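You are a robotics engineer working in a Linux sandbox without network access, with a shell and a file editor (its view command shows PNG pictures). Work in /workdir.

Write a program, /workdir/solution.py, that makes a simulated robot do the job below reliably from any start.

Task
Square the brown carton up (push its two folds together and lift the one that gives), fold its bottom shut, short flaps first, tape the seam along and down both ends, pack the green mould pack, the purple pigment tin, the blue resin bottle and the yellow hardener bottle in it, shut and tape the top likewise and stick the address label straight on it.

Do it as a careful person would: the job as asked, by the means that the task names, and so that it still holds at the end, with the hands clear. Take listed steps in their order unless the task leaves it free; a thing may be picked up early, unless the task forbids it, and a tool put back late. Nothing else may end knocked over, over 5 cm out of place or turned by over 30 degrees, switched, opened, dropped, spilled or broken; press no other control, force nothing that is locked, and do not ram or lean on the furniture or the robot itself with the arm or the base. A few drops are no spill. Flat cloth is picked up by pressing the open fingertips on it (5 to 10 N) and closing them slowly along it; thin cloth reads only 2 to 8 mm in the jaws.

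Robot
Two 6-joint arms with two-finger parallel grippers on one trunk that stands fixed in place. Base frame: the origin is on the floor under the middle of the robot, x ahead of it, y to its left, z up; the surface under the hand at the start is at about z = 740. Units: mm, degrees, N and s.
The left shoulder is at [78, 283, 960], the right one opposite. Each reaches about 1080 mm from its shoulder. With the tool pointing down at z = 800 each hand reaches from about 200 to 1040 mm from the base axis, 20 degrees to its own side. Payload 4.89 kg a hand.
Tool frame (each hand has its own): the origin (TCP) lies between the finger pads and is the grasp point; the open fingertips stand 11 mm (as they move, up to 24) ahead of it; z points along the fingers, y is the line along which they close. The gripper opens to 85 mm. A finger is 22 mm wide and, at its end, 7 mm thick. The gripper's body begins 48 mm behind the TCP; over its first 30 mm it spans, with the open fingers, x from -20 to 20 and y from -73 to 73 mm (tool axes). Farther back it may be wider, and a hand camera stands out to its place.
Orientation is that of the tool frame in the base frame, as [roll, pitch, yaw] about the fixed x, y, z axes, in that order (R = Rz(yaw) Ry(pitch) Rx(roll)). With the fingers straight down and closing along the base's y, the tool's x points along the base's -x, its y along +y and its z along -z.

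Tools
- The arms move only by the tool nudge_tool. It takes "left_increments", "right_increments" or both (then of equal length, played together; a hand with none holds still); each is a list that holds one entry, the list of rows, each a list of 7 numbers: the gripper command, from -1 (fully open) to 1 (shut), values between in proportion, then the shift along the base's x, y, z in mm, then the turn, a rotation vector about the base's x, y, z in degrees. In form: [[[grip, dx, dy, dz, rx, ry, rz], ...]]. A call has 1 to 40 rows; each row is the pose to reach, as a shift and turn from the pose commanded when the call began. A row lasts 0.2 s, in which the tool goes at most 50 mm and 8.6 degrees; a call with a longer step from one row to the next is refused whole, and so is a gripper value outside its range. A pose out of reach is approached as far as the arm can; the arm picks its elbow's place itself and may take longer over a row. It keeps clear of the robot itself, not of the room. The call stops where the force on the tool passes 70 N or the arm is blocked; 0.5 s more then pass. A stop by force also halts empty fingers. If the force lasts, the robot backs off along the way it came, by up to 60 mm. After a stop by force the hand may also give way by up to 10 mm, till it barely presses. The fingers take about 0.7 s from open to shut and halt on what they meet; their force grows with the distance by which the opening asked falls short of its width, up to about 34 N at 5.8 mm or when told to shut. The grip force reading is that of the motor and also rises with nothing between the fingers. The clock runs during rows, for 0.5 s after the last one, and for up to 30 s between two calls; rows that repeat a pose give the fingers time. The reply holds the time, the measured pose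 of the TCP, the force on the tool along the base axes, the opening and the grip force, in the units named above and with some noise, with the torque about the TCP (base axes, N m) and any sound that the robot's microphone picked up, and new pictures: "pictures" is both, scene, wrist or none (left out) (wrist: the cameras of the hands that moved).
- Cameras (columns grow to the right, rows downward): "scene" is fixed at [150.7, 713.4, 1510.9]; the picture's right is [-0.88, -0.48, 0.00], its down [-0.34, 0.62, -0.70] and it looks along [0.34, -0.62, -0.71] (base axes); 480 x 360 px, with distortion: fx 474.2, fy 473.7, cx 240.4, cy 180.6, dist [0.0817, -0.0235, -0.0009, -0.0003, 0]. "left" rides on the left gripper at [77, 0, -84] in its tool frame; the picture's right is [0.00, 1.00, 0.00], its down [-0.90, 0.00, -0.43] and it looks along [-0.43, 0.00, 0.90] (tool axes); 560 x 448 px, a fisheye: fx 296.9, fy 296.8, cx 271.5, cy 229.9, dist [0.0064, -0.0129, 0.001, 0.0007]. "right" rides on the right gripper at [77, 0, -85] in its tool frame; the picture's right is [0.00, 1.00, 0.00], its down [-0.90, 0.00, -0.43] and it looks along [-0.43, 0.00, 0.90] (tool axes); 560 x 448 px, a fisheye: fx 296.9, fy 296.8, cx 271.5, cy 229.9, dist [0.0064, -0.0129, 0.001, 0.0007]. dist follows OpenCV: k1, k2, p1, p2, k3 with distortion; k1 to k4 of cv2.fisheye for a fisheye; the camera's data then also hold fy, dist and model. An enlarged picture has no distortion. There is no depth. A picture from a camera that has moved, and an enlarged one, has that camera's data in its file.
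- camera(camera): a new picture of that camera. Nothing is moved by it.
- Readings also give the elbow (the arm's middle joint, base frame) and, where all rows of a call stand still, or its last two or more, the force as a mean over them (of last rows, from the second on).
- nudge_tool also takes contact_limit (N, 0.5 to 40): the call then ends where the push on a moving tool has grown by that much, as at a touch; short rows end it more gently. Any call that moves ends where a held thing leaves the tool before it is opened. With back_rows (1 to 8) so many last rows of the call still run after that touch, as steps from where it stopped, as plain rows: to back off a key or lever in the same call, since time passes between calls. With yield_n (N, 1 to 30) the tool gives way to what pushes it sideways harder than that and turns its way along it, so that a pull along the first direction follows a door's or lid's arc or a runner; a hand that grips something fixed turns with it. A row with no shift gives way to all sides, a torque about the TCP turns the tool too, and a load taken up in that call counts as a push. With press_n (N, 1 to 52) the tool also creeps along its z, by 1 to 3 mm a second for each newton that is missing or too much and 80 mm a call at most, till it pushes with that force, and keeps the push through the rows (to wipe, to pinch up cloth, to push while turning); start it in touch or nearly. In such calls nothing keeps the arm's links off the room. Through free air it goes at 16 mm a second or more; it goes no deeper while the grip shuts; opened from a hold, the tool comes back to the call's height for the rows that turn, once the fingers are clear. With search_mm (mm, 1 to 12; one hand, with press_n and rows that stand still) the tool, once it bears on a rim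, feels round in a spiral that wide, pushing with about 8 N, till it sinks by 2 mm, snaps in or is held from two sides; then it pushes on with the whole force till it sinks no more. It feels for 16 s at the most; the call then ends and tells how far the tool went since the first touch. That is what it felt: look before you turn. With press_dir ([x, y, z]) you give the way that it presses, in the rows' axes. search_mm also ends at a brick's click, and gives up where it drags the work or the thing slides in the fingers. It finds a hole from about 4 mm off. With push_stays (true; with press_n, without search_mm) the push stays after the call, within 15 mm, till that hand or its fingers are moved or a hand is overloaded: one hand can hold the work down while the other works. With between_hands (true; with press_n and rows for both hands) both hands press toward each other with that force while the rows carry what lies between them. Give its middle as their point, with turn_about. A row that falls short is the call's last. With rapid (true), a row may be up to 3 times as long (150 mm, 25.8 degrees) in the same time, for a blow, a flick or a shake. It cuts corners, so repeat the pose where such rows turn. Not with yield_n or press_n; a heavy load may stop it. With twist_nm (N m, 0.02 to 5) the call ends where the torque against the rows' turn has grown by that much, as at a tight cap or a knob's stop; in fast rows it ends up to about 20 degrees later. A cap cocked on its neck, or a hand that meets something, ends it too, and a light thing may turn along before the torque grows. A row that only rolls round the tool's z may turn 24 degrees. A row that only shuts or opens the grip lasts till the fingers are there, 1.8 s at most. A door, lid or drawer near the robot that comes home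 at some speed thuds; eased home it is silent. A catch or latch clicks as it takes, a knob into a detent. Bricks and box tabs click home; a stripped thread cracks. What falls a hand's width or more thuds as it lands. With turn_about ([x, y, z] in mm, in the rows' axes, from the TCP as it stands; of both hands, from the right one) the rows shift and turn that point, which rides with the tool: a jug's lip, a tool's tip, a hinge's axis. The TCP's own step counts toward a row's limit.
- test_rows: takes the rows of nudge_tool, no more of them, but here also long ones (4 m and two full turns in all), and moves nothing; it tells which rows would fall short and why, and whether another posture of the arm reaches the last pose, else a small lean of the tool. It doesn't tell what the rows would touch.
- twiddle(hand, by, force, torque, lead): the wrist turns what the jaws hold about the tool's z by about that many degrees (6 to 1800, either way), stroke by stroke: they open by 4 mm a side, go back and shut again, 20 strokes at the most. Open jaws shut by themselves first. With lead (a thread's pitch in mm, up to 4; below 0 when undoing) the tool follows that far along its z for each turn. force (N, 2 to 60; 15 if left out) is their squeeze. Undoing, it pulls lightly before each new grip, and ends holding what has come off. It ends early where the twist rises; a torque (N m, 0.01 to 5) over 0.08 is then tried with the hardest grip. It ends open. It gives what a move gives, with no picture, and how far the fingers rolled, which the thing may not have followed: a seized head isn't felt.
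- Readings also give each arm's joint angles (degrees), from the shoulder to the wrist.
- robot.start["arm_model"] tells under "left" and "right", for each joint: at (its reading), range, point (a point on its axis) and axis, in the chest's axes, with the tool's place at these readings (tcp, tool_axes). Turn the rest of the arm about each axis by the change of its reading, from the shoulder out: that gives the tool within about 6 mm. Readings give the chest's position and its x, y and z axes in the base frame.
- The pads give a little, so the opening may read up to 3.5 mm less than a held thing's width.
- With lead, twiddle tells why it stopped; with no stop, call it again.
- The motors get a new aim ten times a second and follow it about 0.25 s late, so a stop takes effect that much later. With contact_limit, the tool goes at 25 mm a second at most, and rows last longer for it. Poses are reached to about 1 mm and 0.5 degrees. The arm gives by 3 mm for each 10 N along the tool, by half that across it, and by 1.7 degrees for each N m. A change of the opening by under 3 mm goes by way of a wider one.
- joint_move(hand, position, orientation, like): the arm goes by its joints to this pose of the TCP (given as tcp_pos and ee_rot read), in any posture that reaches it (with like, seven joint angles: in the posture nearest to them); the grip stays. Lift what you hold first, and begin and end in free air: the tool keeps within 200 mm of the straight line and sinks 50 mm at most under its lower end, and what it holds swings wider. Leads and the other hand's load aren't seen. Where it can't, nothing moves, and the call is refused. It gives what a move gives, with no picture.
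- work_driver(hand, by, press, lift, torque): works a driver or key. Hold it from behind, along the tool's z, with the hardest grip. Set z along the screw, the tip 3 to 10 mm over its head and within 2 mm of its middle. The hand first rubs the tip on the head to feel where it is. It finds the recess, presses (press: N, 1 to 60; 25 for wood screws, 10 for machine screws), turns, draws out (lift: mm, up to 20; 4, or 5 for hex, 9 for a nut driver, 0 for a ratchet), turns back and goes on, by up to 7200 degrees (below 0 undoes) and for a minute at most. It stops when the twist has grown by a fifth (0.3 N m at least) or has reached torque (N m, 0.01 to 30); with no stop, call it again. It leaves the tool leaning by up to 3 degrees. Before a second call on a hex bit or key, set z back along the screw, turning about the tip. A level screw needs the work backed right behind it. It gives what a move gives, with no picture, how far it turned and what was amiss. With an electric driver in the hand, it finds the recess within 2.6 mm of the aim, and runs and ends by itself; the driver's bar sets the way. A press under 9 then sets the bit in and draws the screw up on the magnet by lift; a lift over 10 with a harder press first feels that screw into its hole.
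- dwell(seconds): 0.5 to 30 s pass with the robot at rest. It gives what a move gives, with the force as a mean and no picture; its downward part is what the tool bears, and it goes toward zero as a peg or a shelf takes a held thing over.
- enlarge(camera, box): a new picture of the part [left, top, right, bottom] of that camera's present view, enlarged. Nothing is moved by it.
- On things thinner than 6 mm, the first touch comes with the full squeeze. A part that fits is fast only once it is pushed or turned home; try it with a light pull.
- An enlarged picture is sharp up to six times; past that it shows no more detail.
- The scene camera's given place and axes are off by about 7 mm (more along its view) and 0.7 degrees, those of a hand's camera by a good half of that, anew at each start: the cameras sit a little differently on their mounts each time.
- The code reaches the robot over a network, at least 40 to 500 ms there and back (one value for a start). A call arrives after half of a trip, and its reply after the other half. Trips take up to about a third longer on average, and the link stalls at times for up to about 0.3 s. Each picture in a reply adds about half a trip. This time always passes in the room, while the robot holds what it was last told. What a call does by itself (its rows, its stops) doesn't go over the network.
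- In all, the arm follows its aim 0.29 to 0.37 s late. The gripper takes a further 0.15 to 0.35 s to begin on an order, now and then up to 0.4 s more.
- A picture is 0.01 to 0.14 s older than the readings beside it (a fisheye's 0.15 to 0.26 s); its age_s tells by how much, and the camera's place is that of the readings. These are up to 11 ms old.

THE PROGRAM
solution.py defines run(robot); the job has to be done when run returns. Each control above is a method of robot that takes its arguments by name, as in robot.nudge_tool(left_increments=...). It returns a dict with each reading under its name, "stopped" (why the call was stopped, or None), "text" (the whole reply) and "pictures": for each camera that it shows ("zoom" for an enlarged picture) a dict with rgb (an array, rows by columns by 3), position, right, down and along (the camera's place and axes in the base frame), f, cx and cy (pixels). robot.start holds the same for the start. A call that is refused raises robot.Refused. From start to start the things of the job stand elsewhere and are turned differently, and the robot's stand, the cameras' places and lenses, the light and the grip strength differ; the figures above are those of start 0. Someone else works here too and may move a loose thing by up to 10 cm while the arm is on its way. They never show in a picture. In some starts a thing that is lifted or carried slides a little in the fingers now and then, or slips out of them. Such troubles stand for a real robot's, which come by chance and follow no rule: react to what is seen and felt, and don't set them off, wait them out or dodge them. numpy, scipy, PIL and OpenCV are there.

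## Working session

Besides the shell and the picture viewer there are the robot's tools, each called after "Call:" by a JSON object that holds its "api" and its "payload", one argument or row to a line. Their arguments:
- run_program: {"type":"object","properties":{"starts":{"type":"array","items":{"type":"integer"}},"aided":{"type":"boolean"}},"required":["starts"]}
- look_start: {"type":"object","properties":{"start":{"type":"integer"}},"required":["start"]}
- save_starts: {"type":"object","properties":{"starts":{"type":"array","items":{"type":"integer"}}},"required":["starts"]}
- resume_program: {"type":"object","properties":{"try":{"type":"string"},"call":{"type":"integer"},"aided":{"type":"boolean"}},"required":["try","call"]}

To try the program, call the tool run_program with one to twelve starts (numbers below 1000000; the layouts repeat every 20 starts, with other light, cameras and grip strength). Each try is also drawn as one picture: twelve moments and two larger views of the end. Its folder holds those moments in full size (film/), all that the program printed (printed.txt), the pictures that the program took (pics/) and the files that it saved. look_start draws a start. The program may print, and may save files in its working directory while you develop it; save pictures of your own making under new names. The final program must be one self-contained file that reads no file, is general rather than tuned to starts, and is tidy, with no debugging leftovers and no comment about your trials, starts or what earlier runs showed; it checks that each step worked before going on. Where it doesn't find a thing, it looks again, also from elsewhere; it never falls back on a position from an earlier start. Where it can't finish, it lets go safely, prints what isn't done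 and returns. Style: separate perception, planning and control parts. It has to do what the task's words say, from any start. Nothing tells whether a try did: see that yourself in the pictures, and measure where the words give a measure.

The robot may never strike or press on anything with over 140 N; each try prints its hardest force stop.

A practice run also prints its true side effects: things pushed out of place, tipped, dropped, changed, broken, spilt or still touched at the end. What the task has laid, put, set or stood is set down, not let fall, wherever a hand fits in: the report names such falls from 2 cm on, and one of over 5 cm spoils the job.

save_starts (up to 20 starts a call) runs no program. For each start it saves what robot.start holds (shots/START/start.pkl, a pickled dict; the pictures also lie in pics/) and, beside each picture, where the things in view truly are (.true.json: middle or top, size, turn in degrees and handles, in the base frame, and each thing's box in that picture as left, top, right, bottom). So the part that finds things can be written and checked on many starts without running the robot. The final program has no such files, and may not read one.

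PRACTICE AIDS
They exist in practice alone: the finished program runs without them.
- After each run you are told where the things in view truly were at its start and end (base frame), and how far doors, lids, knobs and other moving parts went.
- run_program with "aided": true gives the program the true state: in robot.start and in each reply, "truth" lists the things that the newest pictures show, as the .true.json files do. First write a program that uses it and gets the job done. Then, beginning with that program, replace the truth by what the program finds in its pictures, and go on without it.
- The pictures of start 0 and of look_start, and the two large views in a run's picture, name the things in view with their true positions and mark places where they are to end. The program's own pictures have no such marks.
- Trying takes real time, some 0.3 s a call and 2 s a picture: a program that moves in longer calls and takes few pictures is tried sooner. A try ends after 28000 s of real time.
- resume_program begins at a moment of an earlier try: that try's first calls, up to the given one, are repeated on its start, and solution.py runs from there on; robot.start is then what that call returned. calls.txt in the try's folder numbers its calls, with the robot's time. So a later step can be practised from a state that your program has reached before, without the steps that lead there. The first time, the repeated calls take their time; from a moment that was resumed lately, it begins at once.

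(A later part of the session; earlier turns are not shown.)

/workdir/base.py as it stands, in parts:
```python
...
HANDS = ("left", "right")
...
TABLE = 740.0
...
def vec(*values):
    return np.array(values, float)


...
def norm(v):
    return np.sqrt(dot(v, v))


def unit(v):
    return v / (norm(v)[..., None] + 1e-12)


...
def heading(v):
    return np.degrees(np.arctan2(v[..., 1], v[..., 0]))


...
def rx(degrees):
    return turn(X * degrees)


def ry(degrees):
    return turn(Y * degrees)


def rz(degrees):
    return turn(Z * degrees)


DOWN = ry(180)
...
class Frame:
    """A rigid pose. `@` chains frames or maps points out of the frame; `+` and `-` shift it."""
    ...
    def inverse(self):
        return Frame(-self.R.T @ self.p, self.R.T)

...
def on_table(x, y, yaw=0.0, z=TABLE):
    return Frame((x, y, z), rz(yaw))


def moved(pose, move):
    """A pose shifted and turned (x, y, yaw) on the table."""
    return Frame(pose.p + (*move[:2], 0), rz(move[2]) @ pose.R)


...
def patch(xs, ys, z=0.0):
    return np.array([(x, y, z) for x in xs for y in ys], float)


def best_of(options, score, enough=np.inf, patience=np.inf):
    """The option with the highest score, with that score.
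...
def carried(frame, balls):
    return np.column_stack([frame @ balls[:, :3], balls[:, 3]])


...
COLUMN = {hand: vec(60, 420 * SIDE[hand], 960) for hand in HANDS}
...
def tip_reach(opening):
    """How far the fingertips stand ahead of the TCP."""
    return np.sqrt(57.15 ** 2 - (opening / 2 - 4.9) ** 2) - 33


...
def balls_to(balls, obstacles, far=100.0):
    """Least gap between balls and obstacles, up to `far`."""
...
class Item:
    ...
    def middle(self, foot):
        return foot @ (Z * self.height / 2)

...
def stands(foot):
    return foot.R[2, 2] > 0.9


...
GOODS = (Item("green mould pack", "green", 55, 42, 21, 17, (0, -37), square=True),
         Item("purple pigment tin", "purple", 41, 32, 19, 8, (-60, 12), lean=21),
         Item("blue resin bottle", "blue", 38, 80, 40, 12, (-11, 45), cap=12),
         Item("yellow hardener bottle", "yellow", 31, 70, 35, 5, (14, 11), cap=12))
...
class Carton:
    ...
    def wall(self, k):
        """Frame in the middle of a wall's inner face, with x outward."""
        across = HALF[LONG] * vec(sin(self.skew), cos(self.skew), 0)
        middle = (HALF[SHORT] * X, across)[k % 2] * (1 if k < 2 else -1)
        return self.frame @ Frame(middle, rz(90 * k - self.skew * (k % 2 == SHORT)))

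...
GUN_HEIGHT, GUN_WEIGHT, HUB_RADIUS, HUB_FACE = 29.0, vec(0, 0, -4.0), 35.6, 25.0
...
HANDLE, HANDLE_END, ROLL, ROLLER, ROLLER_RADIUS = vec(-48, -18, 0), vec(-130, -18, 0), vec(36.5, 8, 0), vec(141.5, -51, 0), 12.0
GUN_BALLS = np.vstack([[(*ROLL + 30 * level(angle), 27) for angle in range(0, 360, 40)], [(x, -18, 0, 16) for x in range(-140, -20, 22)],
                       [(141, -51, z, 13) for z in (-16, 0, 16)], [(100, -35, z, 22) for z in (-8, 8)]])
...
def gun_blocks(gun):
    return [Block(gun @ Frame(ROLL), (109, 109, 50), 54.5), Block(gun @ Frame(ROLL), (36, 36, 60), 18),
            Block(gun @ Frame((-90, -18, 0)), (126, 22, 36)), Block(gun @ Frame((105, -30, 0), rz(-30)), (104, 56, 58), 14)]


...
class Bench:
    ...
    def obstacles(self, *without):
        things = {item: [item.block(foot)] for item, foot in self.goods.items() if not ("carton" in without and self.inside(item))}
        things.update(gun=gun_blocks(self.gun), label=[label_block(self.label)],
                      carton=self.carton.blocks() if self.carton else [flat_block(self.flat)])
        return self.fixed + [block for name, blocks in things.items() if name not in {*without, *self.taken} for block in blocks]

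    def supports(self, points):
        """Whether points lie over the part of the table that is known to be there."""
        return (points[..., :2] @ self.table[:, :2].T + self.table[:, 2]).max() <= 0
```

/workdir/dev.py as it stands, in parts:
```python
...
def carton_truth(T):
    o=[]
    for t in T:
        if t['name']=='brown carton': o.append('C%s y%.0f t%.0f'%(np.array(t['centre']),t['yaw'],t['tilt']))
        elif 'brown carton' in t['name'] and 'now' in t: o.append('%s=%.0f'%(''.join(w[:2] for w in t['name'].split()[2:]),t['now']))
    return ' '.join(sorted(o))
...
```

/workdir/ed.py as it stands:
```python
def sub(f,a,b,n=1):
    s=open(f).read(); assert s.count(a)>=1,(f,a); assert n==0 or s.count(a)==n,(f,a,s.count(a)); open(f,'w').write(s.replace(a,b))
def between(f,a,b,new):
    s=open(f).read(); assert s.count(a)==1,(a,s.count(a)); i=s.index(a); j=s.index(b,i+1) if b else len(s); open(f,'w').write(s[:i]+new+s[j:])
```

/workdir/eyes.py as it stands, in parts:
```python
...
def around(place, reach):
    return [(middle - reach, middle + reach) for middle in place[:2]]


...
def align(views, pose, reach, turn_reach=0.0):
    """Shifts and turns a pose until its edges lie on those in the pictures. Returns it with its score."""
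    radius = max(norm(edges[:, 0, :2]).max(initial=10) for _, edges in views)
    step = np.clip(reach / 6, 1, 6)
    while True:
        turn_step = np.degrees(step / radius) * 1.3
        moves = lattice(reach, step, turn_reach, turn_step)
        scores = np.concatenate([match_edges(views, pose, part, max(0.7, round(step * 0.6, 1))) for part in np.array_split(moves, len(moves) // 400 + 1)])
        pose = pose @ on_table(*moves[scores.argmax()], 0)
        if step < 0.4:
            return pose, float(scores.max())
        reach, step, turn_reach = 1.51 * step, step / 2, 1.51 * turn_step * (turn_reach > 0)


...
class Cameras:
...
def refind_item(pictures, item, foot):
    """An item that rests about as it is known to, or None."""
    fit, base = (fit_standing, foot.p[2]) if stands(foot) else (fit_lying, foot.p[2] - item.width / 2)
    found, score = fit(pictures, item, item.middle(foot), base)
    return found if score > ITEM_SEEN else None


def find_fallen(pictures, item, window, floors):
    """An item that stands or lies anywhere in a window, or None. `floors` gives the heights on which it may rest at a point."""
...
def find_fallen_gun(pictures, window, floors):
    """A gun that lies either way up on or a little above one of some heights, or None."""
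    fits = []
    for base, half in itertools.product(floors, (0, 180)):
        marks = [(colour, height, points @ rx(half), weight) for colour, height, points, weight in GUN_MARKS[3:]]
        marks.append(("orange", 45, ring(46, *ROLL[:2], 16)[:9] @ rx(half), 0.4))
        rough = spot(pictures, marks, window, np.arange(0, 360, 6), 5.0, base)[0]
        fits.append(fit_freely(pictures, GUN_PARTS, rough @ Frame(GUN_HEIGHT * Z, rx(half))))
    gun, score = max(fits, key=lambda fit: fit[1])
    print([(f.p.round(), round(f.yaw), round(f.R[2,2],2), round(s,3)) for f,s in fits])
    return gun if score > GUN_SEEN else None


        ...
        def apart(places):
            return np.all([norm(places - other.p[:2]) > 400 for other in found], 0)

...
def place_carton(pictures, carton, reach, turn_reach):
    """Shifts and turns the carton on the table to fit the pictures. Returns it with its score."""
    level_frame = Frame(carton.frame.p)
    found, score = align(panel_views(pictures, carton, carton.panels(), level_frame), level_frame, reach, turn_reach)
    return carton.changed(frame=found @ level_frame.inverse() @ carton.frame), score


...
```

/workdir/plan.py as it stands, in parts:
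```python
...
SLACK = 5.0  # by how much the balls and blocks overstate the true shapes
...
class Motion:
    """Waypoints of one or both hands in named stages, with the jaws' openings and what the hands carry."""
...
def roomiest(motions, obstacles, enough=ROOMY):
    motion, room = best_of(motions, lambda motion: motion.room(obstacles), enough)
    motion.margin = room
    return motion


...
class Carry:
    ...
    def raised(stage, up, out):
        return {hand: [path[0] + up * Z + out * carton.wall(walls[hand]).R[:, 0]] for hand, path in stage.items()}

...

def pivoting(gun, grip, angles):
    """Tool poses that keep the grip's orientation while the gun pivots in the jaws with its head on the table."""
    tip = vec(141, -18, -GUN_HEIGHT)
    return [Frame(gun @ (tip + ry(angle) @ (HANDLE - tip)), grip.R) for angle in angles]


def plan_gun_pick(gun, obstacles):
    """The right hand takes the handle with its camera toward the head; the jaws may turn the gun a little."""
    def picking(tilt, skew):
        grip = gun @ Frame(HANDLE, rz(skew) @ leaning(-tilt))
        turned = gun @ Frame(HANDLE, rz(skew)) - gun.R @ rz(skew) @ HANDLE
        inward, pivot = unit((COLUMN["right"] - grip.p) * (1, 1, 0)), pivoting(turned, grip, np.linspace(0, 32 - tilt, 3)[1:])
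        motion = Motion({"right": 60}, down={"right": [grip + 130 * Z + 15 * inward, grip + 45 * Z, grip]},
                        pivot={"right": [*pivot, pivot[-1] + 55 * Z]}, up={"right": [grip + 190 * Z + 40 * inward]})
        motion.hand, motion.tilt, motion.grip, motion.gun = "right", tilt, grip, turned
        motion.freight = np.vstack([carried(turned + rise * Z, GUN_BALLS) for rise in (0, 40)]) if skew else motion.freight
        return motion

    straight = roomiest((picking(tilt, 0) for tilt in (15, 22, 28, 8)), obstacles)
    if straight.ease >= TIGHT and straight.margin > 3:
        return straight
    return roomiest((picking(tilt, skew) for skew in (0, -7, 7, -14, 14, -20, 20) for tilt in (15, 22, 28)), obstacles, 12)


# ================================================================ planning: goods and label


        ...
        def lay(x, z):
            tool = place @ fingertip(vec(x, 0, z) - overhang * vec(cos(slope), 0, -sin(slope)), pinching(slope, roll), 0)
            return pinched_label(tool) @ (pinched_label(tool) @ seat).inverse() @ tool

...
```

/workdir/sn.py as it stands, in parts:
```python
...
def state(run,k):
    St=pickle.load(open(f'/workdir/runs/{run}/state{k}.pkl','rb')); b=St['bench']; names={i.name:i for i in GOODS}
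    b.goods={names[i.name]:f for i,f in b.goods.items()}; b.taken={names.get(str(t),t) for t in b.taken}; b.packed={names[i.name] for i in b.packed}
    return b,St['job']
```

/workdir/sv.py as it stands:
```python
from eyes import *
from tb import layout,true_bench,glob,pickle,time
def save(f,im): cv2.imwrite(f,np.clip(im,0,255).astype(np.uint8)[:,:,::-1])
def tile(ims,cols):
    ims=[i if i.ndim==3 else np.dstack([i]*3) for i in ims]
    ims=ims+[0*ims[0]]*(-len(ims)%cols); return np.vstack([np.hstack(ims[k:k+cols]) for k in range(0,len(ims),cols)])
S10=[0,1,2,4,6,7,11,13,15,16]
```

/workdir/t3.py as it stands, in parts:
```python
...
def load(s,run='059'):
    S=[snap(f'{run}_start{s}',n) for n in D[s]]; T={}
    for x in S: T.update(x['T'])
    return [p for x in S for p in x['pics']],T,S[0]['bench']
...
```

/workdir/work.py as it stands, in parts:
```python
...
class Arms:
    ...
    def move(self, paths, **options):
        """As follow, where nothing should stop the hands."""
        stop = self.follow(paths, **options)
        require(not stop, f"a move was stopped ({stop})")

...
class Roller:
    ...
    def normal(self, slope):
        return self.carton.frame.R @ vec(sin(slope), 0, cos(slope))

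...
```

```bash
cd /workdir && cat dev.py sol_collect.py t3.py sn.py ed.py
```

```text
"""dev harness: logs every call, keeps pictures with the truth, lets the truth overrule wrong perception"""
import sys,time,pickle,traceback,os
import work
from work import *
np.set_printoptions(precision=1,suppress=True,linewidth=200)
LOG=None; TR={}; STATE=dict(n=0,step='',job=None)
def log(*a):
    global LOG
    LOG=LOG or open('log.txt','w'); print(*a,file=LOG,flush=True)
def carton_truth(T):
    o=[]
    for t in T:
        if t['name']=='brown carton': o.append('C%s y%.0f t%.0f'%(np.array(t['centre']),t['yaw'],t['tilt']))
        elif 'brown carton' in t['name'] and 'now' in t: o.append('%s=%.0f'%(''.join(w[:2] for w in t['name'].split()[2:]),t['now']))
    return ' '.join(sorted(o))
def slim(b):
    return b and dict(flat=b.flat,gun=b.gun,label=b.label,goods={i.name:f for i,f in b.goods.items()},carton=b.carton,taken={str(t) for t in b.taken})
class Spy:
    def __init__(s,robot): s.r=robot; s.start=robot.start; s.Refused=robot.Refused; s.keep(robot.start,'start')
    def keep(s,r,where):
        job=STATE['job']; T=r.get('truth') or []
        for t in T:
            old=TR.get(t['name'])
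            if old and 'centre' in t and 'brown' not in t['name'] and (norm(vec(*old['centre'])-t['centre'])>4 or abs(old.get('tilt',0)-t.get('tilt',0))>5): log('   ** moved',t['name'],old['centre'],'->',t['centre'],'yaw',old.get('yaw'),t.get('yaw'),'tilt',t.get('tilt'))
            TR[t['name']]=t
        STATE['seen']={t['name']:t for t in T}
        if T: log('   truth',carton_truth(T))
        o=dict(r); o['pictures']={k:{**p,'rgb':cv2.imencode('.png',p['rgb'])[1]} for k,p in r['pictures'].items()}
        os.makedirs('snaps',exist_ok=True)
        pickle.dump(dict(reply=o,where=where,step=STATE['step'],bench=job and slim(job.bench),loads=job and dict(job.arms.loads),cameras=job and job.lookout.cameras),open('snaps/%03d.pkl'%STATE['n'],'wb'))
    def __getattr__(s,name):
        def call(**k):
            aim=dict(STATE['job'].arms.aim); r=getattr(s.r,name)(**k); STATE['n']+=1
            def e(h): return 'e%s'%(np.array(r[h+'_tcp_pos'])-aim[h].p-k[h+'_increments'][0][-1][1:4]).round(1) if h+'_increments' in k and not r['stopped'] else ''
            st=[f for f in traceback.extract_stack() if f.filename.endswith('work.py') and f.name not in('follow','move','<lambda>','run')]
            where='.'.join(f.name for f in st[-4:])+':%d'%max([f.lineno for f in st[-2:]] or [0])
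            hs=[h for h in HANDS if h+'_increments' in k] or HANDS
            log('%d t%.0f %s'%(STATE['n'],r['clock'],where),*['%s%s%s F%s o%.1f'%(h[0],np.array(r[h+'_tcp_pos']).round().astype(int),e(h),np.array(r.get(h+'_mean force',r[h+'_ft_force'])),r[h+'_opening']) for h in hs],
                ('STOP '+r['stopped'][:70]) if r['stopped'] else '',('HEARD '+r['heard']) if r.get('heard') else '','UNREACH '+r['text'][max(0,r['text'].index('out of reach')-30):][:200].replace('\n',' ') if 'out of reach' in r['text'] else '')
            if r.get('pictures'): s.keep(r,where)
            return r
        return call
def true_pose(bench,thing,T):
    if thing=='gun': t=T.get('red tape gun'); return t and Frame(t['centre'],rz(t['yaw']))
    if thing=='label': t=T.get('address label'); return None if not t or t['centre'][2]>830 else on_table(*t['centre'][:2],t['yaw']+90)
    if thing in GOODS:
        t=T.get(thing.name)
        return None if not t or t.get('tilt',0)>15 else on_table(*t['centre'][:2],bench.goods[thing].yaw+wrap(t['yaw']-bench.goods[thing].yaw,90)*thing.square,bench.floors(vec(*t['centre']))[0])
    t=T.get('brown carton')
    if t is None: return None
    if bench.carton is None: return on_table(*t['centre'][:2],t['yaw']+90)@Frame((0,-62,0))
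    return true_carton(bench.carton,t).frame
def true_carton(c,t):
    k=min((1,3),key=lambda k:norm(c.wall(k)@(1.75,0,0)-t['centre'])); w=c.wall(k)
    if abs(w.R[2,0])<.5: yaw=wrap(t['yaw']-heading(w.R[:,0]),90) if abs(w.R[2,1])<.5 else 0
    else: yaw=wrap(t['yaw']-heading(w.R[:,1]),90)
    c=c.changed(frame=moved(c.frame,(0,0,yaw)))
    return c.changed(frame=c.frame+(t['centre']-c.wall(k)@(1.75,0,0))*(1,1,0))
def install(overrule):
    find=Lookout.find
    def find2(s,thing,pictures):
        t0=time.process_time(); got=find(s,thing,pictures); true=true_pose(s.bench,thing,STATE['seen']); known=s.bench.pose(thing)
        def err(a,b): return 'None' if a is None or b is None else '%s %.1f'%((a.p-b.p)[:2],wrap(rotvec(a.R@b.R.T)[2],90)*(thing not in GOODS[1:]))
        log('   find',thing,'got-true',err(got,true),'| known-true',err(known,true),'| got-known',err(got,known),'%.1fs'%(time.process_time()-t0))
        if overrule and true is not None and (got is None or norm((got.p-true.p)[:2])>5): log('   !! OVERRULED'); return true
        return got
    Lookout.find=find2
    fa=Lookout.find_anywhere
    def fa2(s,thing,pictures):
        got=fa(s,thing,pictures); t=STATE['seen'].get('red tape gun' if thing=='gun' else str(thing),{})
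        if thing in GOODS or thing=='gun': log('   anywhere',thing,got and ((thing.middle(got) if thing in GOODS else got.p),'axis',got.R[:,2]*10,'yaw %.0f'%got.yaw),'true',[t.get(k) for k in('centre','yaw','tilt')])
        return got
    Lookout.find_anywhere=fa2
    li=Lookout.look_inside
    def li2(s,hand):
        r=li(s,hand); c=true_pose(s.bench,'carton',STATE['seen']) or s.bench.carton.frame
        log('   inside',[str(i) for i in r],*['%s%s t%.0f'%(i.colour,c.inverse()@t['centre'],t.get('tilt',0)) for i in GOODS for t in [STATE['seen'].get(i.name)] if t and (s.bench.inside(i))],
            *['HELD %s%s t%.0f'%(i.colour,s.arms.pose(hand).inverse()@t['centre']-goods_grip(i,i.tilt).inverse()@i.middle(Frame()),t.get('tilt',0)) for i in GOODS for t in [STATE['seen'].get(i.name)] if t and i in s.bench.taken])
        return r
    Lookout.look_inside=li2
    def wrapf(name,fmt):
        f=getattr(work,name)
        def g(*a,**k):
            r=f(*a,**k); log('   '+name,fmt(r,*a)); return r
        setattr(work,name,g)
    wrapf('place_carton',lambda r,*a:'%s yaw %.1f score %.2f upper %s'%(r[0].frame.p,r[0].frame.yaw,r[1],r[0].upper))
    wrapf('find_skew',lambda r,*a:'%s yaw %.1f skew %.1f score %.2f'%(r[0].frame.p,r[0].frame.yaw,r[0].skew,r[1]))
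    wrapf('find_held_label',lambda r,*a:r and '%s %.1f'%(r.p,r.yaw))
    wrapf('find_tape',lambda r,*a:r)
    wrapf('find_grip',lambda r,*a:r and '%s %.1f'%(r.p,rotvec(r.R@leaning(0).T)[1]))
    wrapf('find_stuck_label',lambda r,p,place:r and '%s %.1f'%(place.inverse()@r.p,wrap(r.yaw-place.yaw,180)))
    ap=Job.approach
    def approach(s,thing,*a,**k):
        m=ap(s,thing,*a,**k); log('   approached',thing,'margin %.0f'%m.margin); return m
    Job.approach=approach
def play(robot,overrule=True,first=0,last=99,state=None,patch=None):
    install(overrule); robot=Spy(robot); job=STATE['job']=Job(robot)
    if patch: patch(job)
    if state:
        S=pickle.load(open(state,'rb')); b=S['bench']; names={i.name:i for i in GOODS}
        b.goods={names[i.name]:f for i,f in b.goods.items()}; b.taken={names.get(str(t),t) for t in b.taken}; b.packed={names[i.name] for i in getattr(b,'packed',())}
        job.bench=job.lookout.bench=b; job.lookout.cameras=S['cameras']; vars(job).update(S['job']); job.arms.openings=S['openings']; job.arms.settle(HANDS,hold=3); first=S['k']
    for k,(name,step) in list(enumerate(job.steps()))[first:last]:
        STATE['step']=name; log('=====',k,name,'after call',STATE['n'])
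        if job.bench:
            job.bench.fixed[0].view.results={}
            pickle.dump(dict(k=k,bench=job.bench,cameras=job.lookout.cameras,openings=job.arms.openings,job={a:v for a,v in vars(job).items() if a not in('arms','lookout','bench')}),open('state%d.pkl'%k,'wb'))
        try: step()
        except Exception as e:
            log('FAILED',name,repr(e),traceback.format_exc()); print('FAILED',name,repr(e)[:200]); break
    else: print('ALL DONE')
    print('clock',job.arms.reply['clock'],'calls',STATE['n'])
    try: job.lookout.snap(HANDS); job.arms.let_go()
    except Exception: pass
def start_number(): return int(re.search(r'start(\d+)',os.getcwd())[1]) if re.search(r'start(\d+)',os.getcwd()) else 0
def inject(job,parts,thing='gun'):
    """opens the jaws at given shares of the trips on which the gun is carried to or from the carton (None: no drop on that trip)"""
    parts=list(parts); follow=Arms.follow
    def f(s,paths,speed=200.,spin=38.,**k):
        names=[x.name for x in traceback.extract_stack()]
        if parts and speed==240 and 'right' in s.loads and 'right' in paths and thing in job.bench.taken and len(paths['right'])>8 and ('aim_gun' in names or 'return_gun' in names) and 'fetch_gun' not in names:
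            part=parts.pop(0)
            if part is not None:
                n=max(2,int(len(paths['right'])*part)); follow(s,{h:p[:n] for h,p in paths.items()},speed,spin,**k)
                del s.loads['right']; s.grip('right',50); log('   INJECTED DROP at',part,s.aim['right'].p); raise Lost('injected')
        return follow(s,paths,speed,spin,**k)
    Arms.follow=f
import sys; sys.path.insert(0,'/workdir')
import dev
from dev import *
def collect(job):
    a=job.arms; a.wait(2); a.rise(HANDS,1130)
    for st in plan_survey(vec(0,0,0)):
        a.travel(st,OVERHEAD); job.lookout.snap(HANDS)
    raise Failed('collected')
Job.find_dropped_gun=collect
def patch(job): inject(job,{104:[],109:[],120:[.3],122:[.55],123:[.8],127:[1.0]}[start_number()])
def run(robot): dev.play(robot,overrule=False,last=5,patch=patch)
from sn import *
import time
D={120:range(144,155,2),122:range(123,134,2),123:range(94,105,2),127:range(98,109,2)}
def load(s,run='059'):
    S=[snap(f'{run}_start{s}',n) for n in D[s]]; T={}
    for x in S: T.update(x['T'])
    return [p for x in S for p in x['pics']],T,S[0]['bench']
def draw(p,g):
    im=bright(p.rgb).astype(np.uint8).copy()
    for c,pts,w in GUN_PARTS+[(0,ring(12,*ROLLER[:2]),0)]: cv2.polylines(im,[contour(p.project(g@pts)).round().astype(np.int32)],True,(0,255,255),1)
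    c=np.clip(p.project(g.p),110,(450,338)).astype(int); return cv2.resize(im[c[1]-110:c[1]+110,c[0]-110:c[0]+110],None,fx=1.4,fy=1.4)
if __name__=='__main__':
  ims=[]
  for s in D:
    pics,T,b=load(s); t=T.get('red tape gun'); t0=time.time()
    g=find_fallen_gun(pics,BENCH,[TABLE,905])
    print(s,'%.1fs'%(time.time()-t0),g and (g.p,g@(-94,-18,0),np.degrees(np.arccos(g.R[2,2]))),t and (t['centre'],t['handles'],t['tilt']))
    if g: ims+=[draw(pics[k],g) for k in (0,2,5,6)]
  save('v/a.png',tile(ims,4))
"""load snaps of a run"""
import pickle,sys,glob
from work import *
from sv import save,tile
np.set_printoptions(precision=2,suppress=True,linewidth=200)
def snap(run,n):
    S=pickle.load(open(f'/workdir/runs/{run}/snaps/{n:03d}.pkl','rb')); r=S['reply']
    for p in r['pictures'].values(): p['rgb']=cv2.imdecode(p['rgb'],1)
    S['pics']=(S['cameras'] or Cameras()).pictures(r,S['loads'] or {}); S['T']={t['name']:t for t in r.get('truth') or []}
    return S
def snaps(run,where=''):
    for f in sorted(glob.glob(f'/workdir/runs/{run}/snaps/*.pkl')):
        S=pickle.load(open(f,'rb'))
        if where in S['where']+' '+S['step']: yield f.split('/')[-3],int(f[-7:-4])
def bright(im): return np.clip(im*(150/np.percentile(im,80)),0,255)
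if __name__=='__main__':
    run=sys.argv[1]; ims=[]
    for n in sys.argv[2:]:
        h=n[-1] if n[-1] in 'lr' else ''
        for p in snap(run,int(n.rstrip('lr')))['pics']:
            if p.hand.startswith(h):
                im=bright(p.rgb).astype(np.uint8); cv2.putText(im,n.rstrip('lr')+p.hand[0],(5,20),0,.7,(255,255,0),2); ims.append(im)
    save('v/a.png',tile(ims,min(len(ims),3 if len(ims)!=4 else 2)))
def state(run,k):
    St=pickle.load(open(f'/workdir/runs/{run}/state{k}.pkl','rb')); b=St['bench']; names={i.name:i for i in GOODS}
    b.goods={names[i.name]:f for i,f in b.goods.items()}; b.taken={names.get(str(t),t) for t in b.taken}; b.packed={names[i.name] for i in b.packed}
    return b,St['job']
def sub(f,a,b,n=1):
    s=open(f).read(); assert s.count(a)>=1,(f,a); assert n==0 or s.count(a)==n,(f,a,s.count(a)); open(f,'w').write(s.replace(a,b))
def between(f,a,b,new):
    s=open(f).read(); assert s.count(a)==1,(a,s.count(a)); i=s.index(a); j=s.index(b,i+1) if b else len(s); open(f,'w').write(s[:i]+new+s[j:])
```

```bash
cd /workdir && cat > e1.py <<'EOF'
from ed import *
sub('eyes.py','''    print([(f.p.round(), round(f.yaw), round(f.R[2,2],2), round(s,3)) for f,s in fits])
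''','')
sub('eyes.py','step = np.clip(reach / 6, 1, 6)','step = np.clip(reach / 6, 1, max(6, reach / 22))')
EOF
python3 e1.py && cat > t4.py <<'EOF'
from t3 import *
import dev
for s in D:
    pics,T,b=load(s); c=b['carton']; t=T['brown carton']
    print(s,'known',c.frame.p,c.frame.yaw,c.upper,'true wall',t['centre'],t['yaw'],t['tilt'],dev.carton_truth(T.values()))
    for name,P in (('all',pics),('third',pics[::3]),('odd',pics[1::4]+pics[::4])):
        t0=time.time(); r,sc=place_carton(P,c,220,45); r,sc2=place_carton(pics,r,12,4)
        print('  ',name,r.frame.p,'%.1f'%r.frame.yaw,'%.2f %.2f'%(sc,sc2),'wall err',min(norm(r.wall(k)@(1.75,0,0)-t['centre']) for k in(1,3)).round(1),'%.0fs'%(time.time()-t0))
    r,sc=place_carton(pics,c,24,9); print('   near',sc)
    for i in GOODS:
        f=b['goods'][i.name]; t=T.get(i.name); r=refind_item(pics,i,f); a=find_fallen(pics,i,around(f.p,280),lambda p:[TABLE])
        print('  ',i.colour,'known',i.middle(f),'true',t and (t['centre'],t.get('tilt')),'refind',r and i.middle(r),'fallen',a and (i.middle(a),stands(a)))
EOF
OMP_NUM_THREADS=1 python3 t4.py
```

```text
120 known [405.5  64.7 856. ] 2.7096959466779764 [99. 48. 85. 46.] true wall [405.0, 132.0, 856.0] -178.0 90 C[405. 132. 856.] y-178 t90 babofl=46 batofl=0 bawa=91 frbofl=51 lebofl=100 letofl=-0 lewa=89 ribofl=87 riwa=89
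   all [405.7  63.7 856. ] 2.3 0.49 0.49 wall err 2.1 17s
   third [405.6  63.7 856. ] 2.3 0.50 0.49 wall err 2.1 7s
   odd [405.7  63.7 856. ] 2.2 0.49 0.49 wall err 2.1 9s
   near 0.48695358184520643
   green known [ 290.3 -168.7  761. ] true ([290.0, -169.0, 761.0], 0) refind [ 290.3 -168.7  761. ] fallen (array([ 290.3, -168.7,  761. ]), np.True_)
   purple known [ 523.2 -178.   756. ] true ([523.0, -179.0, 756.0], 0) refind [ 523.2 -179.2  756. ] fallen (array([ 523.2, -179.2,  756. ]), np.True_)
   blue known [ 618.5 -221.2  780. ] true ([619.0, -222.0, 780.0], 0) refind [ 618.2 -221.8  780. ] fallen (array([ 618.2, -221.8,  780. ]), np.True_)
   yellow known [ 367.2 -206.   775. ] true ([368.0, -206.0, 775.0], 0) refind [ 368.8 -206.2  775. ] fallen (array([ 368.8, -206.2,  775. ]), np.True_)
122 known [461.2  57.8 856. ] 0.09767031273477132 [98. 49. 93. 48.] true wall [464.0, 123.0, 856.0] -180.0 90 C[464. 123. 856.] y-180 t90 babofl=50 batofl=2 bawa=93 frbofl=49 frtofl=1 lebofl=96 letofl=-0 lewa=87 ribofl=91 riwa=87
   all [460.9  57.5 856. ] 0.1 0.51 0.51 wall err 1.5 15s
   third [461.   57.3 856. ] 0.1 0.51 0.51 wall err 1.3 7s
   odd [460.9  57.3 856. ] 0.1 0.51 0.51 wall err 1.5 10s
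   near 0.5074617719445861
   green known [729.   38.8 761. ] true ([729.0, 38.0, 761.0], 0) refind [727.8  38.4 761. ] fallen (array([727.8,  38.4, 761. ]), np.True_)
   purple known [ 349.  -122.5  756. ] true ([349.0, -123.0, 756.0], 0) refind [ 348.8 -122.2  756. ] fallen (array([ 348.8, -122.2,  756. ]), np.True_)
   blue known [ 662.  -153.8  780. ] true ([663.0, -154.0, 780.0], 0) refind [ 662.  -153.5  780. ] fallen (array([ 662. , -153.5,  780. ]), np.True_)
   yellow known [715.2 153.5 775. ] true ([678.0, 248.0, 755.0], 90) refind None fallen (array([678.8, 247.5, 755.5]), np.False_)
123 known [510.3  14.5 856. ] 1.873736119095901 [99. 48. 97. 47.] true wall [489.0, 74.0, 856.0] 179.0 90 C[489.  74. 856.] y179 t90 babofl=48 batofl=0 bawa=93 frbofl=50 frtofl=-0 lebofl=98 letofl=-0 lewa=87 ribofl=89 riwa=87
   all [484.3   8.8 856. ] -0.8 0.48 0.52 wall err 1.5 17s
   third [484.    8.8 856. ] -0.8 0.52 0.52 wall err 1.5 7s
   odd [484.2   8.7 856. ] -0.8 0.48 0.52 wall err 1.3 10s
   near 0.4798981215086364
   green known [ 338.  -240.5  761. ] true ([357.0, -225.0, 761.0], 0) refind [ 356.8 -224.5  761. ] fallen None
   purple known [334.8 -39.5 756. ] true ([335.0, -40.0, 756.0], 0) refind [335.2 -39.8 756. ] fallen (array([335.2, -39.8, 756. ]), np.True_)
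   blue known [655.  -35.5 780. ] true ([744.0, -100.0, 759.0], 90) refind None fallen (array([ 743.5, -100.5,  759. ]), np.False_)
   yellow known [ 556.  -218.2  775. ] true ([556.0, -219.0, 775.0], 0) refind [ 556.  -218.8  775. ] fallen (array([ 556. , -218.8,  775. ]), np.True_)
127 known [459.   24.1 856. ] 1.2576678265419554 [102.  46.  89.  50.] true wall [352.0, 96.0, 856.0] -174.0 90 C[352.  96. 856.] y-174 t90 babofl=50 batofl=1 bawa=93 frbofl=48 frtofl=1 lebofl=99 letofl=1 lewa=87 ribofl=88 riwa=87
   all [354.8  28.6 856. ] 5.8 0.45 0.53 wall err 0.9 18s
   third [354.6  28.4 856. ] 5.7 0.51 0.53 wall err 1.1 8s
   odd [354.7  28.5 856. ] 5.8 0.45 0.53 wall err 1.1 11s
   near 0.18618001236713527
   green known [ 569.2 -287.9  761. ] true ([570.0, -289.0, 761.0], 0) refind [ 568.7 -288.2  761. ] fallen (array([ 568.7, -288.2,  761. ]), np.True_)
   purple known [ 237. -143.  756.] true ([237.0, -143.0, 756.0], 0) refind [ 236.5 -143.2  756. ] fallen (array([ 236. , -143. ,  760.5]), np.False_)
   blue known [ 659.8 -374.8  780. ] true ([655.0, -331.0, 780.0], 0) refind None fallen (array([ 652.5, -330.8,  780. ]), np.True_)
   yellow known [ 510.5 -245.8  775. ] true ([512.0, -246.0, 775.0], 0) refind [ 510.2 -246.   775. ] fallen (array([ 510.2, -246. ,  775. ]), np.True_)
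```

```bash
cd /workdir && cat > e1.py <<'EOF'
from ed import *
between('plan.py','def pivoting(gun, grip, angles):','def plan_gun_pick(','''def raised(gun, angle):
    """The gun with its handle raised by an angle and its head still on the table."""
    head = vec(141, -18, -GUN_HEIGHT)
    return gun @ Frame(head, ry(angle)) @ Frame(-head)


def pivoting(gun, grip, angles):
    """Tool poses that keep the grip's orientation while the gun pivots in the jaws with its head on the table."""
    return [Frame(raised(gun, angle) @ HANDLE, grip.R) for angle in angles]


''')
sub('plan.py','''# ================================================================ planning: goods and label
''','''def end_grip(gun, R):
    """Tool pose whose jaws hold the end of the gun's handle."""
    return Frame(gun @ HANDLE_END, R) @ Frame(-12 * Z)


def hanging_gun(half):
    """The room that the gun may take in the tool's frame as it hangs from jaws that are turned by 0 or 180 against it."""
    guns = [raised(Frame(), angle) for angle in (75, 90, 105)]
    return np.vstack([carried(end_grip(gun, rz(half) @ DOWN).inverse() @ gun, GUN_BALLS) for gun in guns])


LAYING_ANGLES = vec(75, 66, 55, 40, 25, 12, 0)


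def plan_gun_laying(hand, half, home, bench, obstacles):
    """The hanging gun is swung a little, set on its head and drawn out until it lies ready, at or near its home."""
    def laying(place, tilt):
        guns = [raised(place, angle) + 0.4 * angle * place.R[:, 0] for angle in LAYING_ANGLES]

        def pose(gun, tilt):
            return end_grip(gun, place.R @ ry(-tilt) @ rz(half) @ DOWN)

        motion = Motion({hand: 50}, swing={hand: [pose(guns[0], lean) + rise * Z for lean, rise in ((0, 130), (tilt - 42, 45), (tilt, 40))]},
                        draw={hand: [pose(gun, tilt) for gun in guns]}, up={hand: [pose(guns[-1], tilt) + 130 * Z]})
        swung = [raised(place, angle) for angle in (90, 105)]
        swung = [gun + (guns[0] @ HANDLE_END - gun @ HANDLE_END) + 45 * Z for gun in swung]
        motion.gun, motion.freight = place, np.vstack([carried(gun, GUN_BALLS) for gun in swung + guns])
        return motion

    def room(motion):
        margin = motion.room(obstacles) if bench.supports(motion.gun @ [ROLL, ROLLER]) else -np.inf
        return min(margin, 2 * plan_gun_pick(motion.gun, obstacles).margin) if margin > 0 else margin

    moves = sorted(itertools.product(range(-120, 121, 30), range(-120, 121, 30), range(-45, 46, 15)), key=lambda move: np.hypot(*move[:2]) + 2 * abs(move[2]))
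    motion, margin = best_of((laying(moved(home, move), tilt) for move in moves[:300] for tilt in (28, 15)), room, 12, 200)
    motion.margin = margin
    return motion


def plan_gun_fetch(home, bench, obstacles):
    """A hand takes the fallen gun by the end of its handle and lifts it until it hangs; `lay` then lays it down."""
    gun = bench.gun
    across, slant = rz(heading(gun.R[:, 1]) - 90), np.degrees(np.arcsin(gun.R[2, 1]))

    def fetching(hand, half, roll, tilt, height):
        grip = end_grip(gun, across @ rx(roll) @ ry(tilt) @ rz(half) @ DOWN)
        grip += Z * max(0, TABLE + 4 - (grip @ patch((-11, 11), (-25, 25), tip_reach(22)))[:, 2].min())
        inward = unit((COLUMN[hand] - grip.p) * (1, 1, 0))
        top = Frame(grip.p + height * Z + (height - 300) / 2 * inward, across @ rz(half) @ DOWN)
        motion = Motion({hand: 50}, down={hand: [grip @ Frame(-50 * Z) + 90 * Z, grip @ Frame(-50 * Z), grip]},
                        up={hand: [grip + 60 * Z, Frame(grip.p + 280 * Z, top.R), top]})
        motion.hand, motion.half, motion.freight = hand, half, carried(top, hanging_gun(half))
        return motion

    def complete(hand, half):
        options = itertools.product((slant, 0) if abs(slant) > 10 else (0,), (0, 15, -15, 30, -30, 45, -45), (340, 420, 500))
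        motion = roomiest((fetching(hand, half, *option) for option in options), obstacles + gun_blocks(gun)[:1], 12)
        if motion.margin > -SLACK:
            motion.lay = plan_gun_laying(hand, half, home, bench, obstacles)
            motion.margin, motion.freight = min(motion.margin, motion.lay.margin), np.vstack([motion.freight, motion.lay.balls])
        return motion

    return best_of((complete(hand, half) for hand in HANDS[::-1] for half in (180, 0)), lambda motion: motion.margin, 6)[0]


# ================================================================ planning: goods and label
''')
EOF
python3 e1.py && cat > t5.py <<'EOF'
from sn import *
import time,copy
rng=np.random.default_rng(int(sys.argv[1]))
for run in sys.argv[2:]:
    b,J=state(run,4); home=b.gun; c=b.carton
    print(run,'home',home.p,'%.0f'%home.yaw,'carton',c.frame.p)
    for hand in HANDS[::-1]:
      for half in (180,0):
        t0=time.time(); m=plan_gun_laying(hand,half,home,b,b.obstacles('gun',*GOODS)); print('   lay',hand,half,'%.0f'%m.margin,vec(*m.gun.apart(home)).round(),'%.1fs'%(time.time()-t0))
EOF
ls runs/*/state4.pkl | cut -d/ -f2 | tr '\n' ' '; OMP_NUM_THREADS=1 python3 t5.py 0 059_start120 059_start122 059_start123 059_start127 059_start104 059_start109
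```

```text
044_start16 044_start3 045_start16 045_start2 045_start3 046_start0 046_start1 046_start2 046_start3 047_start31 047_start35 048_start20 048_start21 048_start24 048_start26 048_start27 048_start35 051_start40 051_start44 051_start45 051_start47 051_start48 051_start49 052_start50 052_start51 052_start52 052_start53 052_start54 052_start56 054_start57 054_start58 054_start59 054_start60 054_start71 054_start72 059_start104 059_start109 059_start120 059_start122 059_start123 059_start127 059_start120 home [463.55 329.3  769.  ] -2 carton [405.45  64.74 856.  ]
   lay right 180 6 [30. 45.] 1.2s
   lay right 0 6 [30. 45.] 1.2s
   lay left 180 9 [30. 45.] 0.8s
   lay left 0 9 [30. 45.] 0.8s
059_start122 home [541.   376.25 769.  ] 0 carton [461.17  57.79 856.  ]
   lay right 180 -120 [0. 0.] 2.0s
   lay right 0 -120 [0. 0.] 1.9s
   lay left 180 29 [ 0. 30.] 0.2s
   lay left 0 18 [30.  0.] 0.0s
059_start123 home [502.21 265.6  769.  ] 2 carton [510.28  14.47 856.  ]
   lay right 180 10 [108.   0.] 0.7s
   lay right 0 10 [108.  15.] 1.7s
   lay left 180 18 [ 0. 15.] 0.0s
   lay left 0 32 [0. 0.] 0.0s
059_start127 home [381.44 245.42 769.  ] 1 carton [459.    24.13 856.  ]
   lay right 180 18 [30.  0.] 0.1s
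   lay right 0 12 [30. 15.] 0.2s
   lay left 180 23 [30. 15.] 0.1s
   lay left 0 23 [30. 15.] 0.1s
059_start104 home [444.52 233.32 769.  ] -4 carton [486.05  38.96 856.  ]
   lay right 180 15 [60.  0.] 0.1s
   lay right 0 10 [67.  0.] 0.2s
   lay left 180 9 [30. 30.] 0.3s
   lay left 0 9 [30. 30.] 0.3s
059_start109 home [410.5  335.18 769.  ] 1 carton [486.3   81.55 856.  ]
   lay right 180 5 [95.  0.] 2.2s
   lay right 0 1 [134.   0.] 2.0s
   lay left 180 15 [67. 30.] 0.9s
   lay left 0 15 [67. 30.] 0.9s
```

```bash
cd /workdir && cat > t5.py <<'EOF'
from sn import *
import time,copy,collections
rng=np.random.default_rng(int(sys.argv[1])); tot=collections.Counter()
for run in sys.argv[2:]:
    try: b,J=state(run,4)
    except Exception as e: print(run,'skip',repr(e)[:40]); continue
    home=b.gun; c=b.carton; out=[]; t0=time.time()
    while len(out)<10:
        p=home.p+(c.frame.p-home.p)*rng.uniform(0,1.6)+rng.normal(0,110,3); up=rng.random()<.55
        g=on_table(*p[:2],rng.uniform(-180,180) if rng.random()<.5 else rng.normal(0,40),769 if up else 767)@Frame(R=np.eye(3) if up else rx(180)@ry(-4))
        if balls_to(carried(g,GUN_BALLS),b.obstacles('gun',*GOODS))<0 or not b.supports(g@[ROLL]): continue
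        b.gun=g; O=b.obstacles('gun',*GOODS); m=plan_gun_fetch(home,b,O); d=plan_gun_pick(g,O).margin if up else -99
        out.append('%s%.0f%s'%(m.hand[0],m.margin,'d' if d>3 else '')); tot['ok' if m.margin>0 or d>3 else 'slack' if m.margin>-5 else 'no']+=1
        if m.margin<=0 and d<=3: out[-1]+='(%s lay %s)'%((g@HANDLE_END)[:2].round(),hasattr(m,'lay') and round(m.lay.margin))
    print(run,*out,'%.0fs'%(time.time()-t0),flush=True)
print(tot)
EOF
export OMP_NUM_THREADS=1; (python3 t5.py 0 051_start40 051_start44 051_start45 051_start47 051_start48 051_start49 052_start50 052_start51 052_start52 059_start122 > o1.txt 2>&1 &  python3 t5.py 1 052_start53 052_start54 052_start56 054_start57 054_start58 054_start59 054_start60 054_start71 059_start123 048_start35 048_start21 048_start26 > o2.txt 2>&1; wait); cat o1.txt o2.txt
```

```text
051_start40 r5d l1d l11 r12 r13 r11 r12 l11 l11 r12 24s
051_start44 r15d r15 r15 r15 r15 r15d r12 r15 r15d r12 2s
051_start45 l15 l15 l15d l15d r-10([ 696. -179.] lay False) l15d l15 l15 l15 l15d 28s
051_start47 r17d r17d r16d r17 l24d l1d r17d r-3d r-79([169. 324.] lay False) r-74d 3s
051_start48 l23d l23 l16 r-79d l23d l23 l23d r-14([218. 100.] lay False) l23 l-1d 23s
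051_start49 l-50d l12d r-35d r-40([195.  95.] lay False) l12d l12d l12d r-75([135.  89.] lay False) r-10([199. 299.] lay False) l12 28s
052_start50 r11d l8 r-8d l21d r11 r-51([168. 250.] lay False) l21d l21 r7 r11 11s
052_start51 r10d r10 r10 l15 l15 l10d r10 l15d r10 r10 16s
052_start52 l21 r9 l9d l21d r6d r-30d r-107([136. 305.] lay False) r-9([ 315. -211.] lay False) r9d r9 6s
059_start122 l23d l29 l29 l29d l21 l29 l29 l-24([599.  73.] lay False) l29 l29d 23s
Counter({'ok': 90, 'no': 10})
052_start53 l14 l14 l14 l14 l14 l14d l14 l14 l14 l14d 36s
052_start54 l12d l5 r-16([235. 359.] lay False) l12d l12 l12 l12 l12d l12 l12 42s
052_start56 l-1([620. -84.] lay 14) l14d l2d l14 l14 l13d l14d l11d l14d l14d 36s
054_start57 l11 r8d r8 r8 l11d r8 r-14([191. 344.] lay False) l11 l11 r8d 10s
054_start58 l13 l13 l13d l13 l13 l13d l13d l13 l13d l13d 15s
054_start59 r12 r12 r12 r12 r12d r11d r12 r12 r12 r11d 1s
054_start60 r3 l7d l7 l7 l7d r6 r6 r6d r3 l7 11s
054_start71 r11d r11d l14 r11 r11d r11 r11 l14d l14 r2d 17s
059_start123 r10 l2 r10 r10d l18 r10d l18d r10 l18 r10 5s
048_start35 l16 l9 l16 r-31([398.  62.] lay False) l7 l16 l16 l16 l16d l16 20s
048_start21 r9 r9 r9 r9d l35 r-75([ 133. -149.] lay False) r9 r9d l35 r9 7s
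048_start26 r12 r12d r12d r12 l41 r1 r-21([ 670. -158.] lay False) r12 r12 r-15([405. 143.] lay False) 2s
Counter({'ok': 113, 'no': 6, 'slack': 1})
```

```bash
cd /workdir && grep -n "plan_gun_fetch\|def raised\|def take_stock\|find_dropped_gun" *.py | head
```

```text
e1.py:2:between('plan.py','def pivoting(gun, grip, angles):','def plan_gun_pick(','''def raised(gun, angle):
e1.py:54:def plan_gun_fetch(home, bench, obstacles):
good_055.py:1585:    def raised(stage, up, out):
good_055.py:2655:    def find_dropped_gun(self):
good_055.py:2675:                self.find_dropped_gun()
plan.py:423:    def raised(stage, up, out):
plan.py:513:def raised(gun, angle):
plan.py:581:def plan_gun_fetch(home, bench, obstacles):
sol_collect.py:9:Job.find_dropped_gun=collect
solution.py:1585:    def raised(stage, up, out):
```

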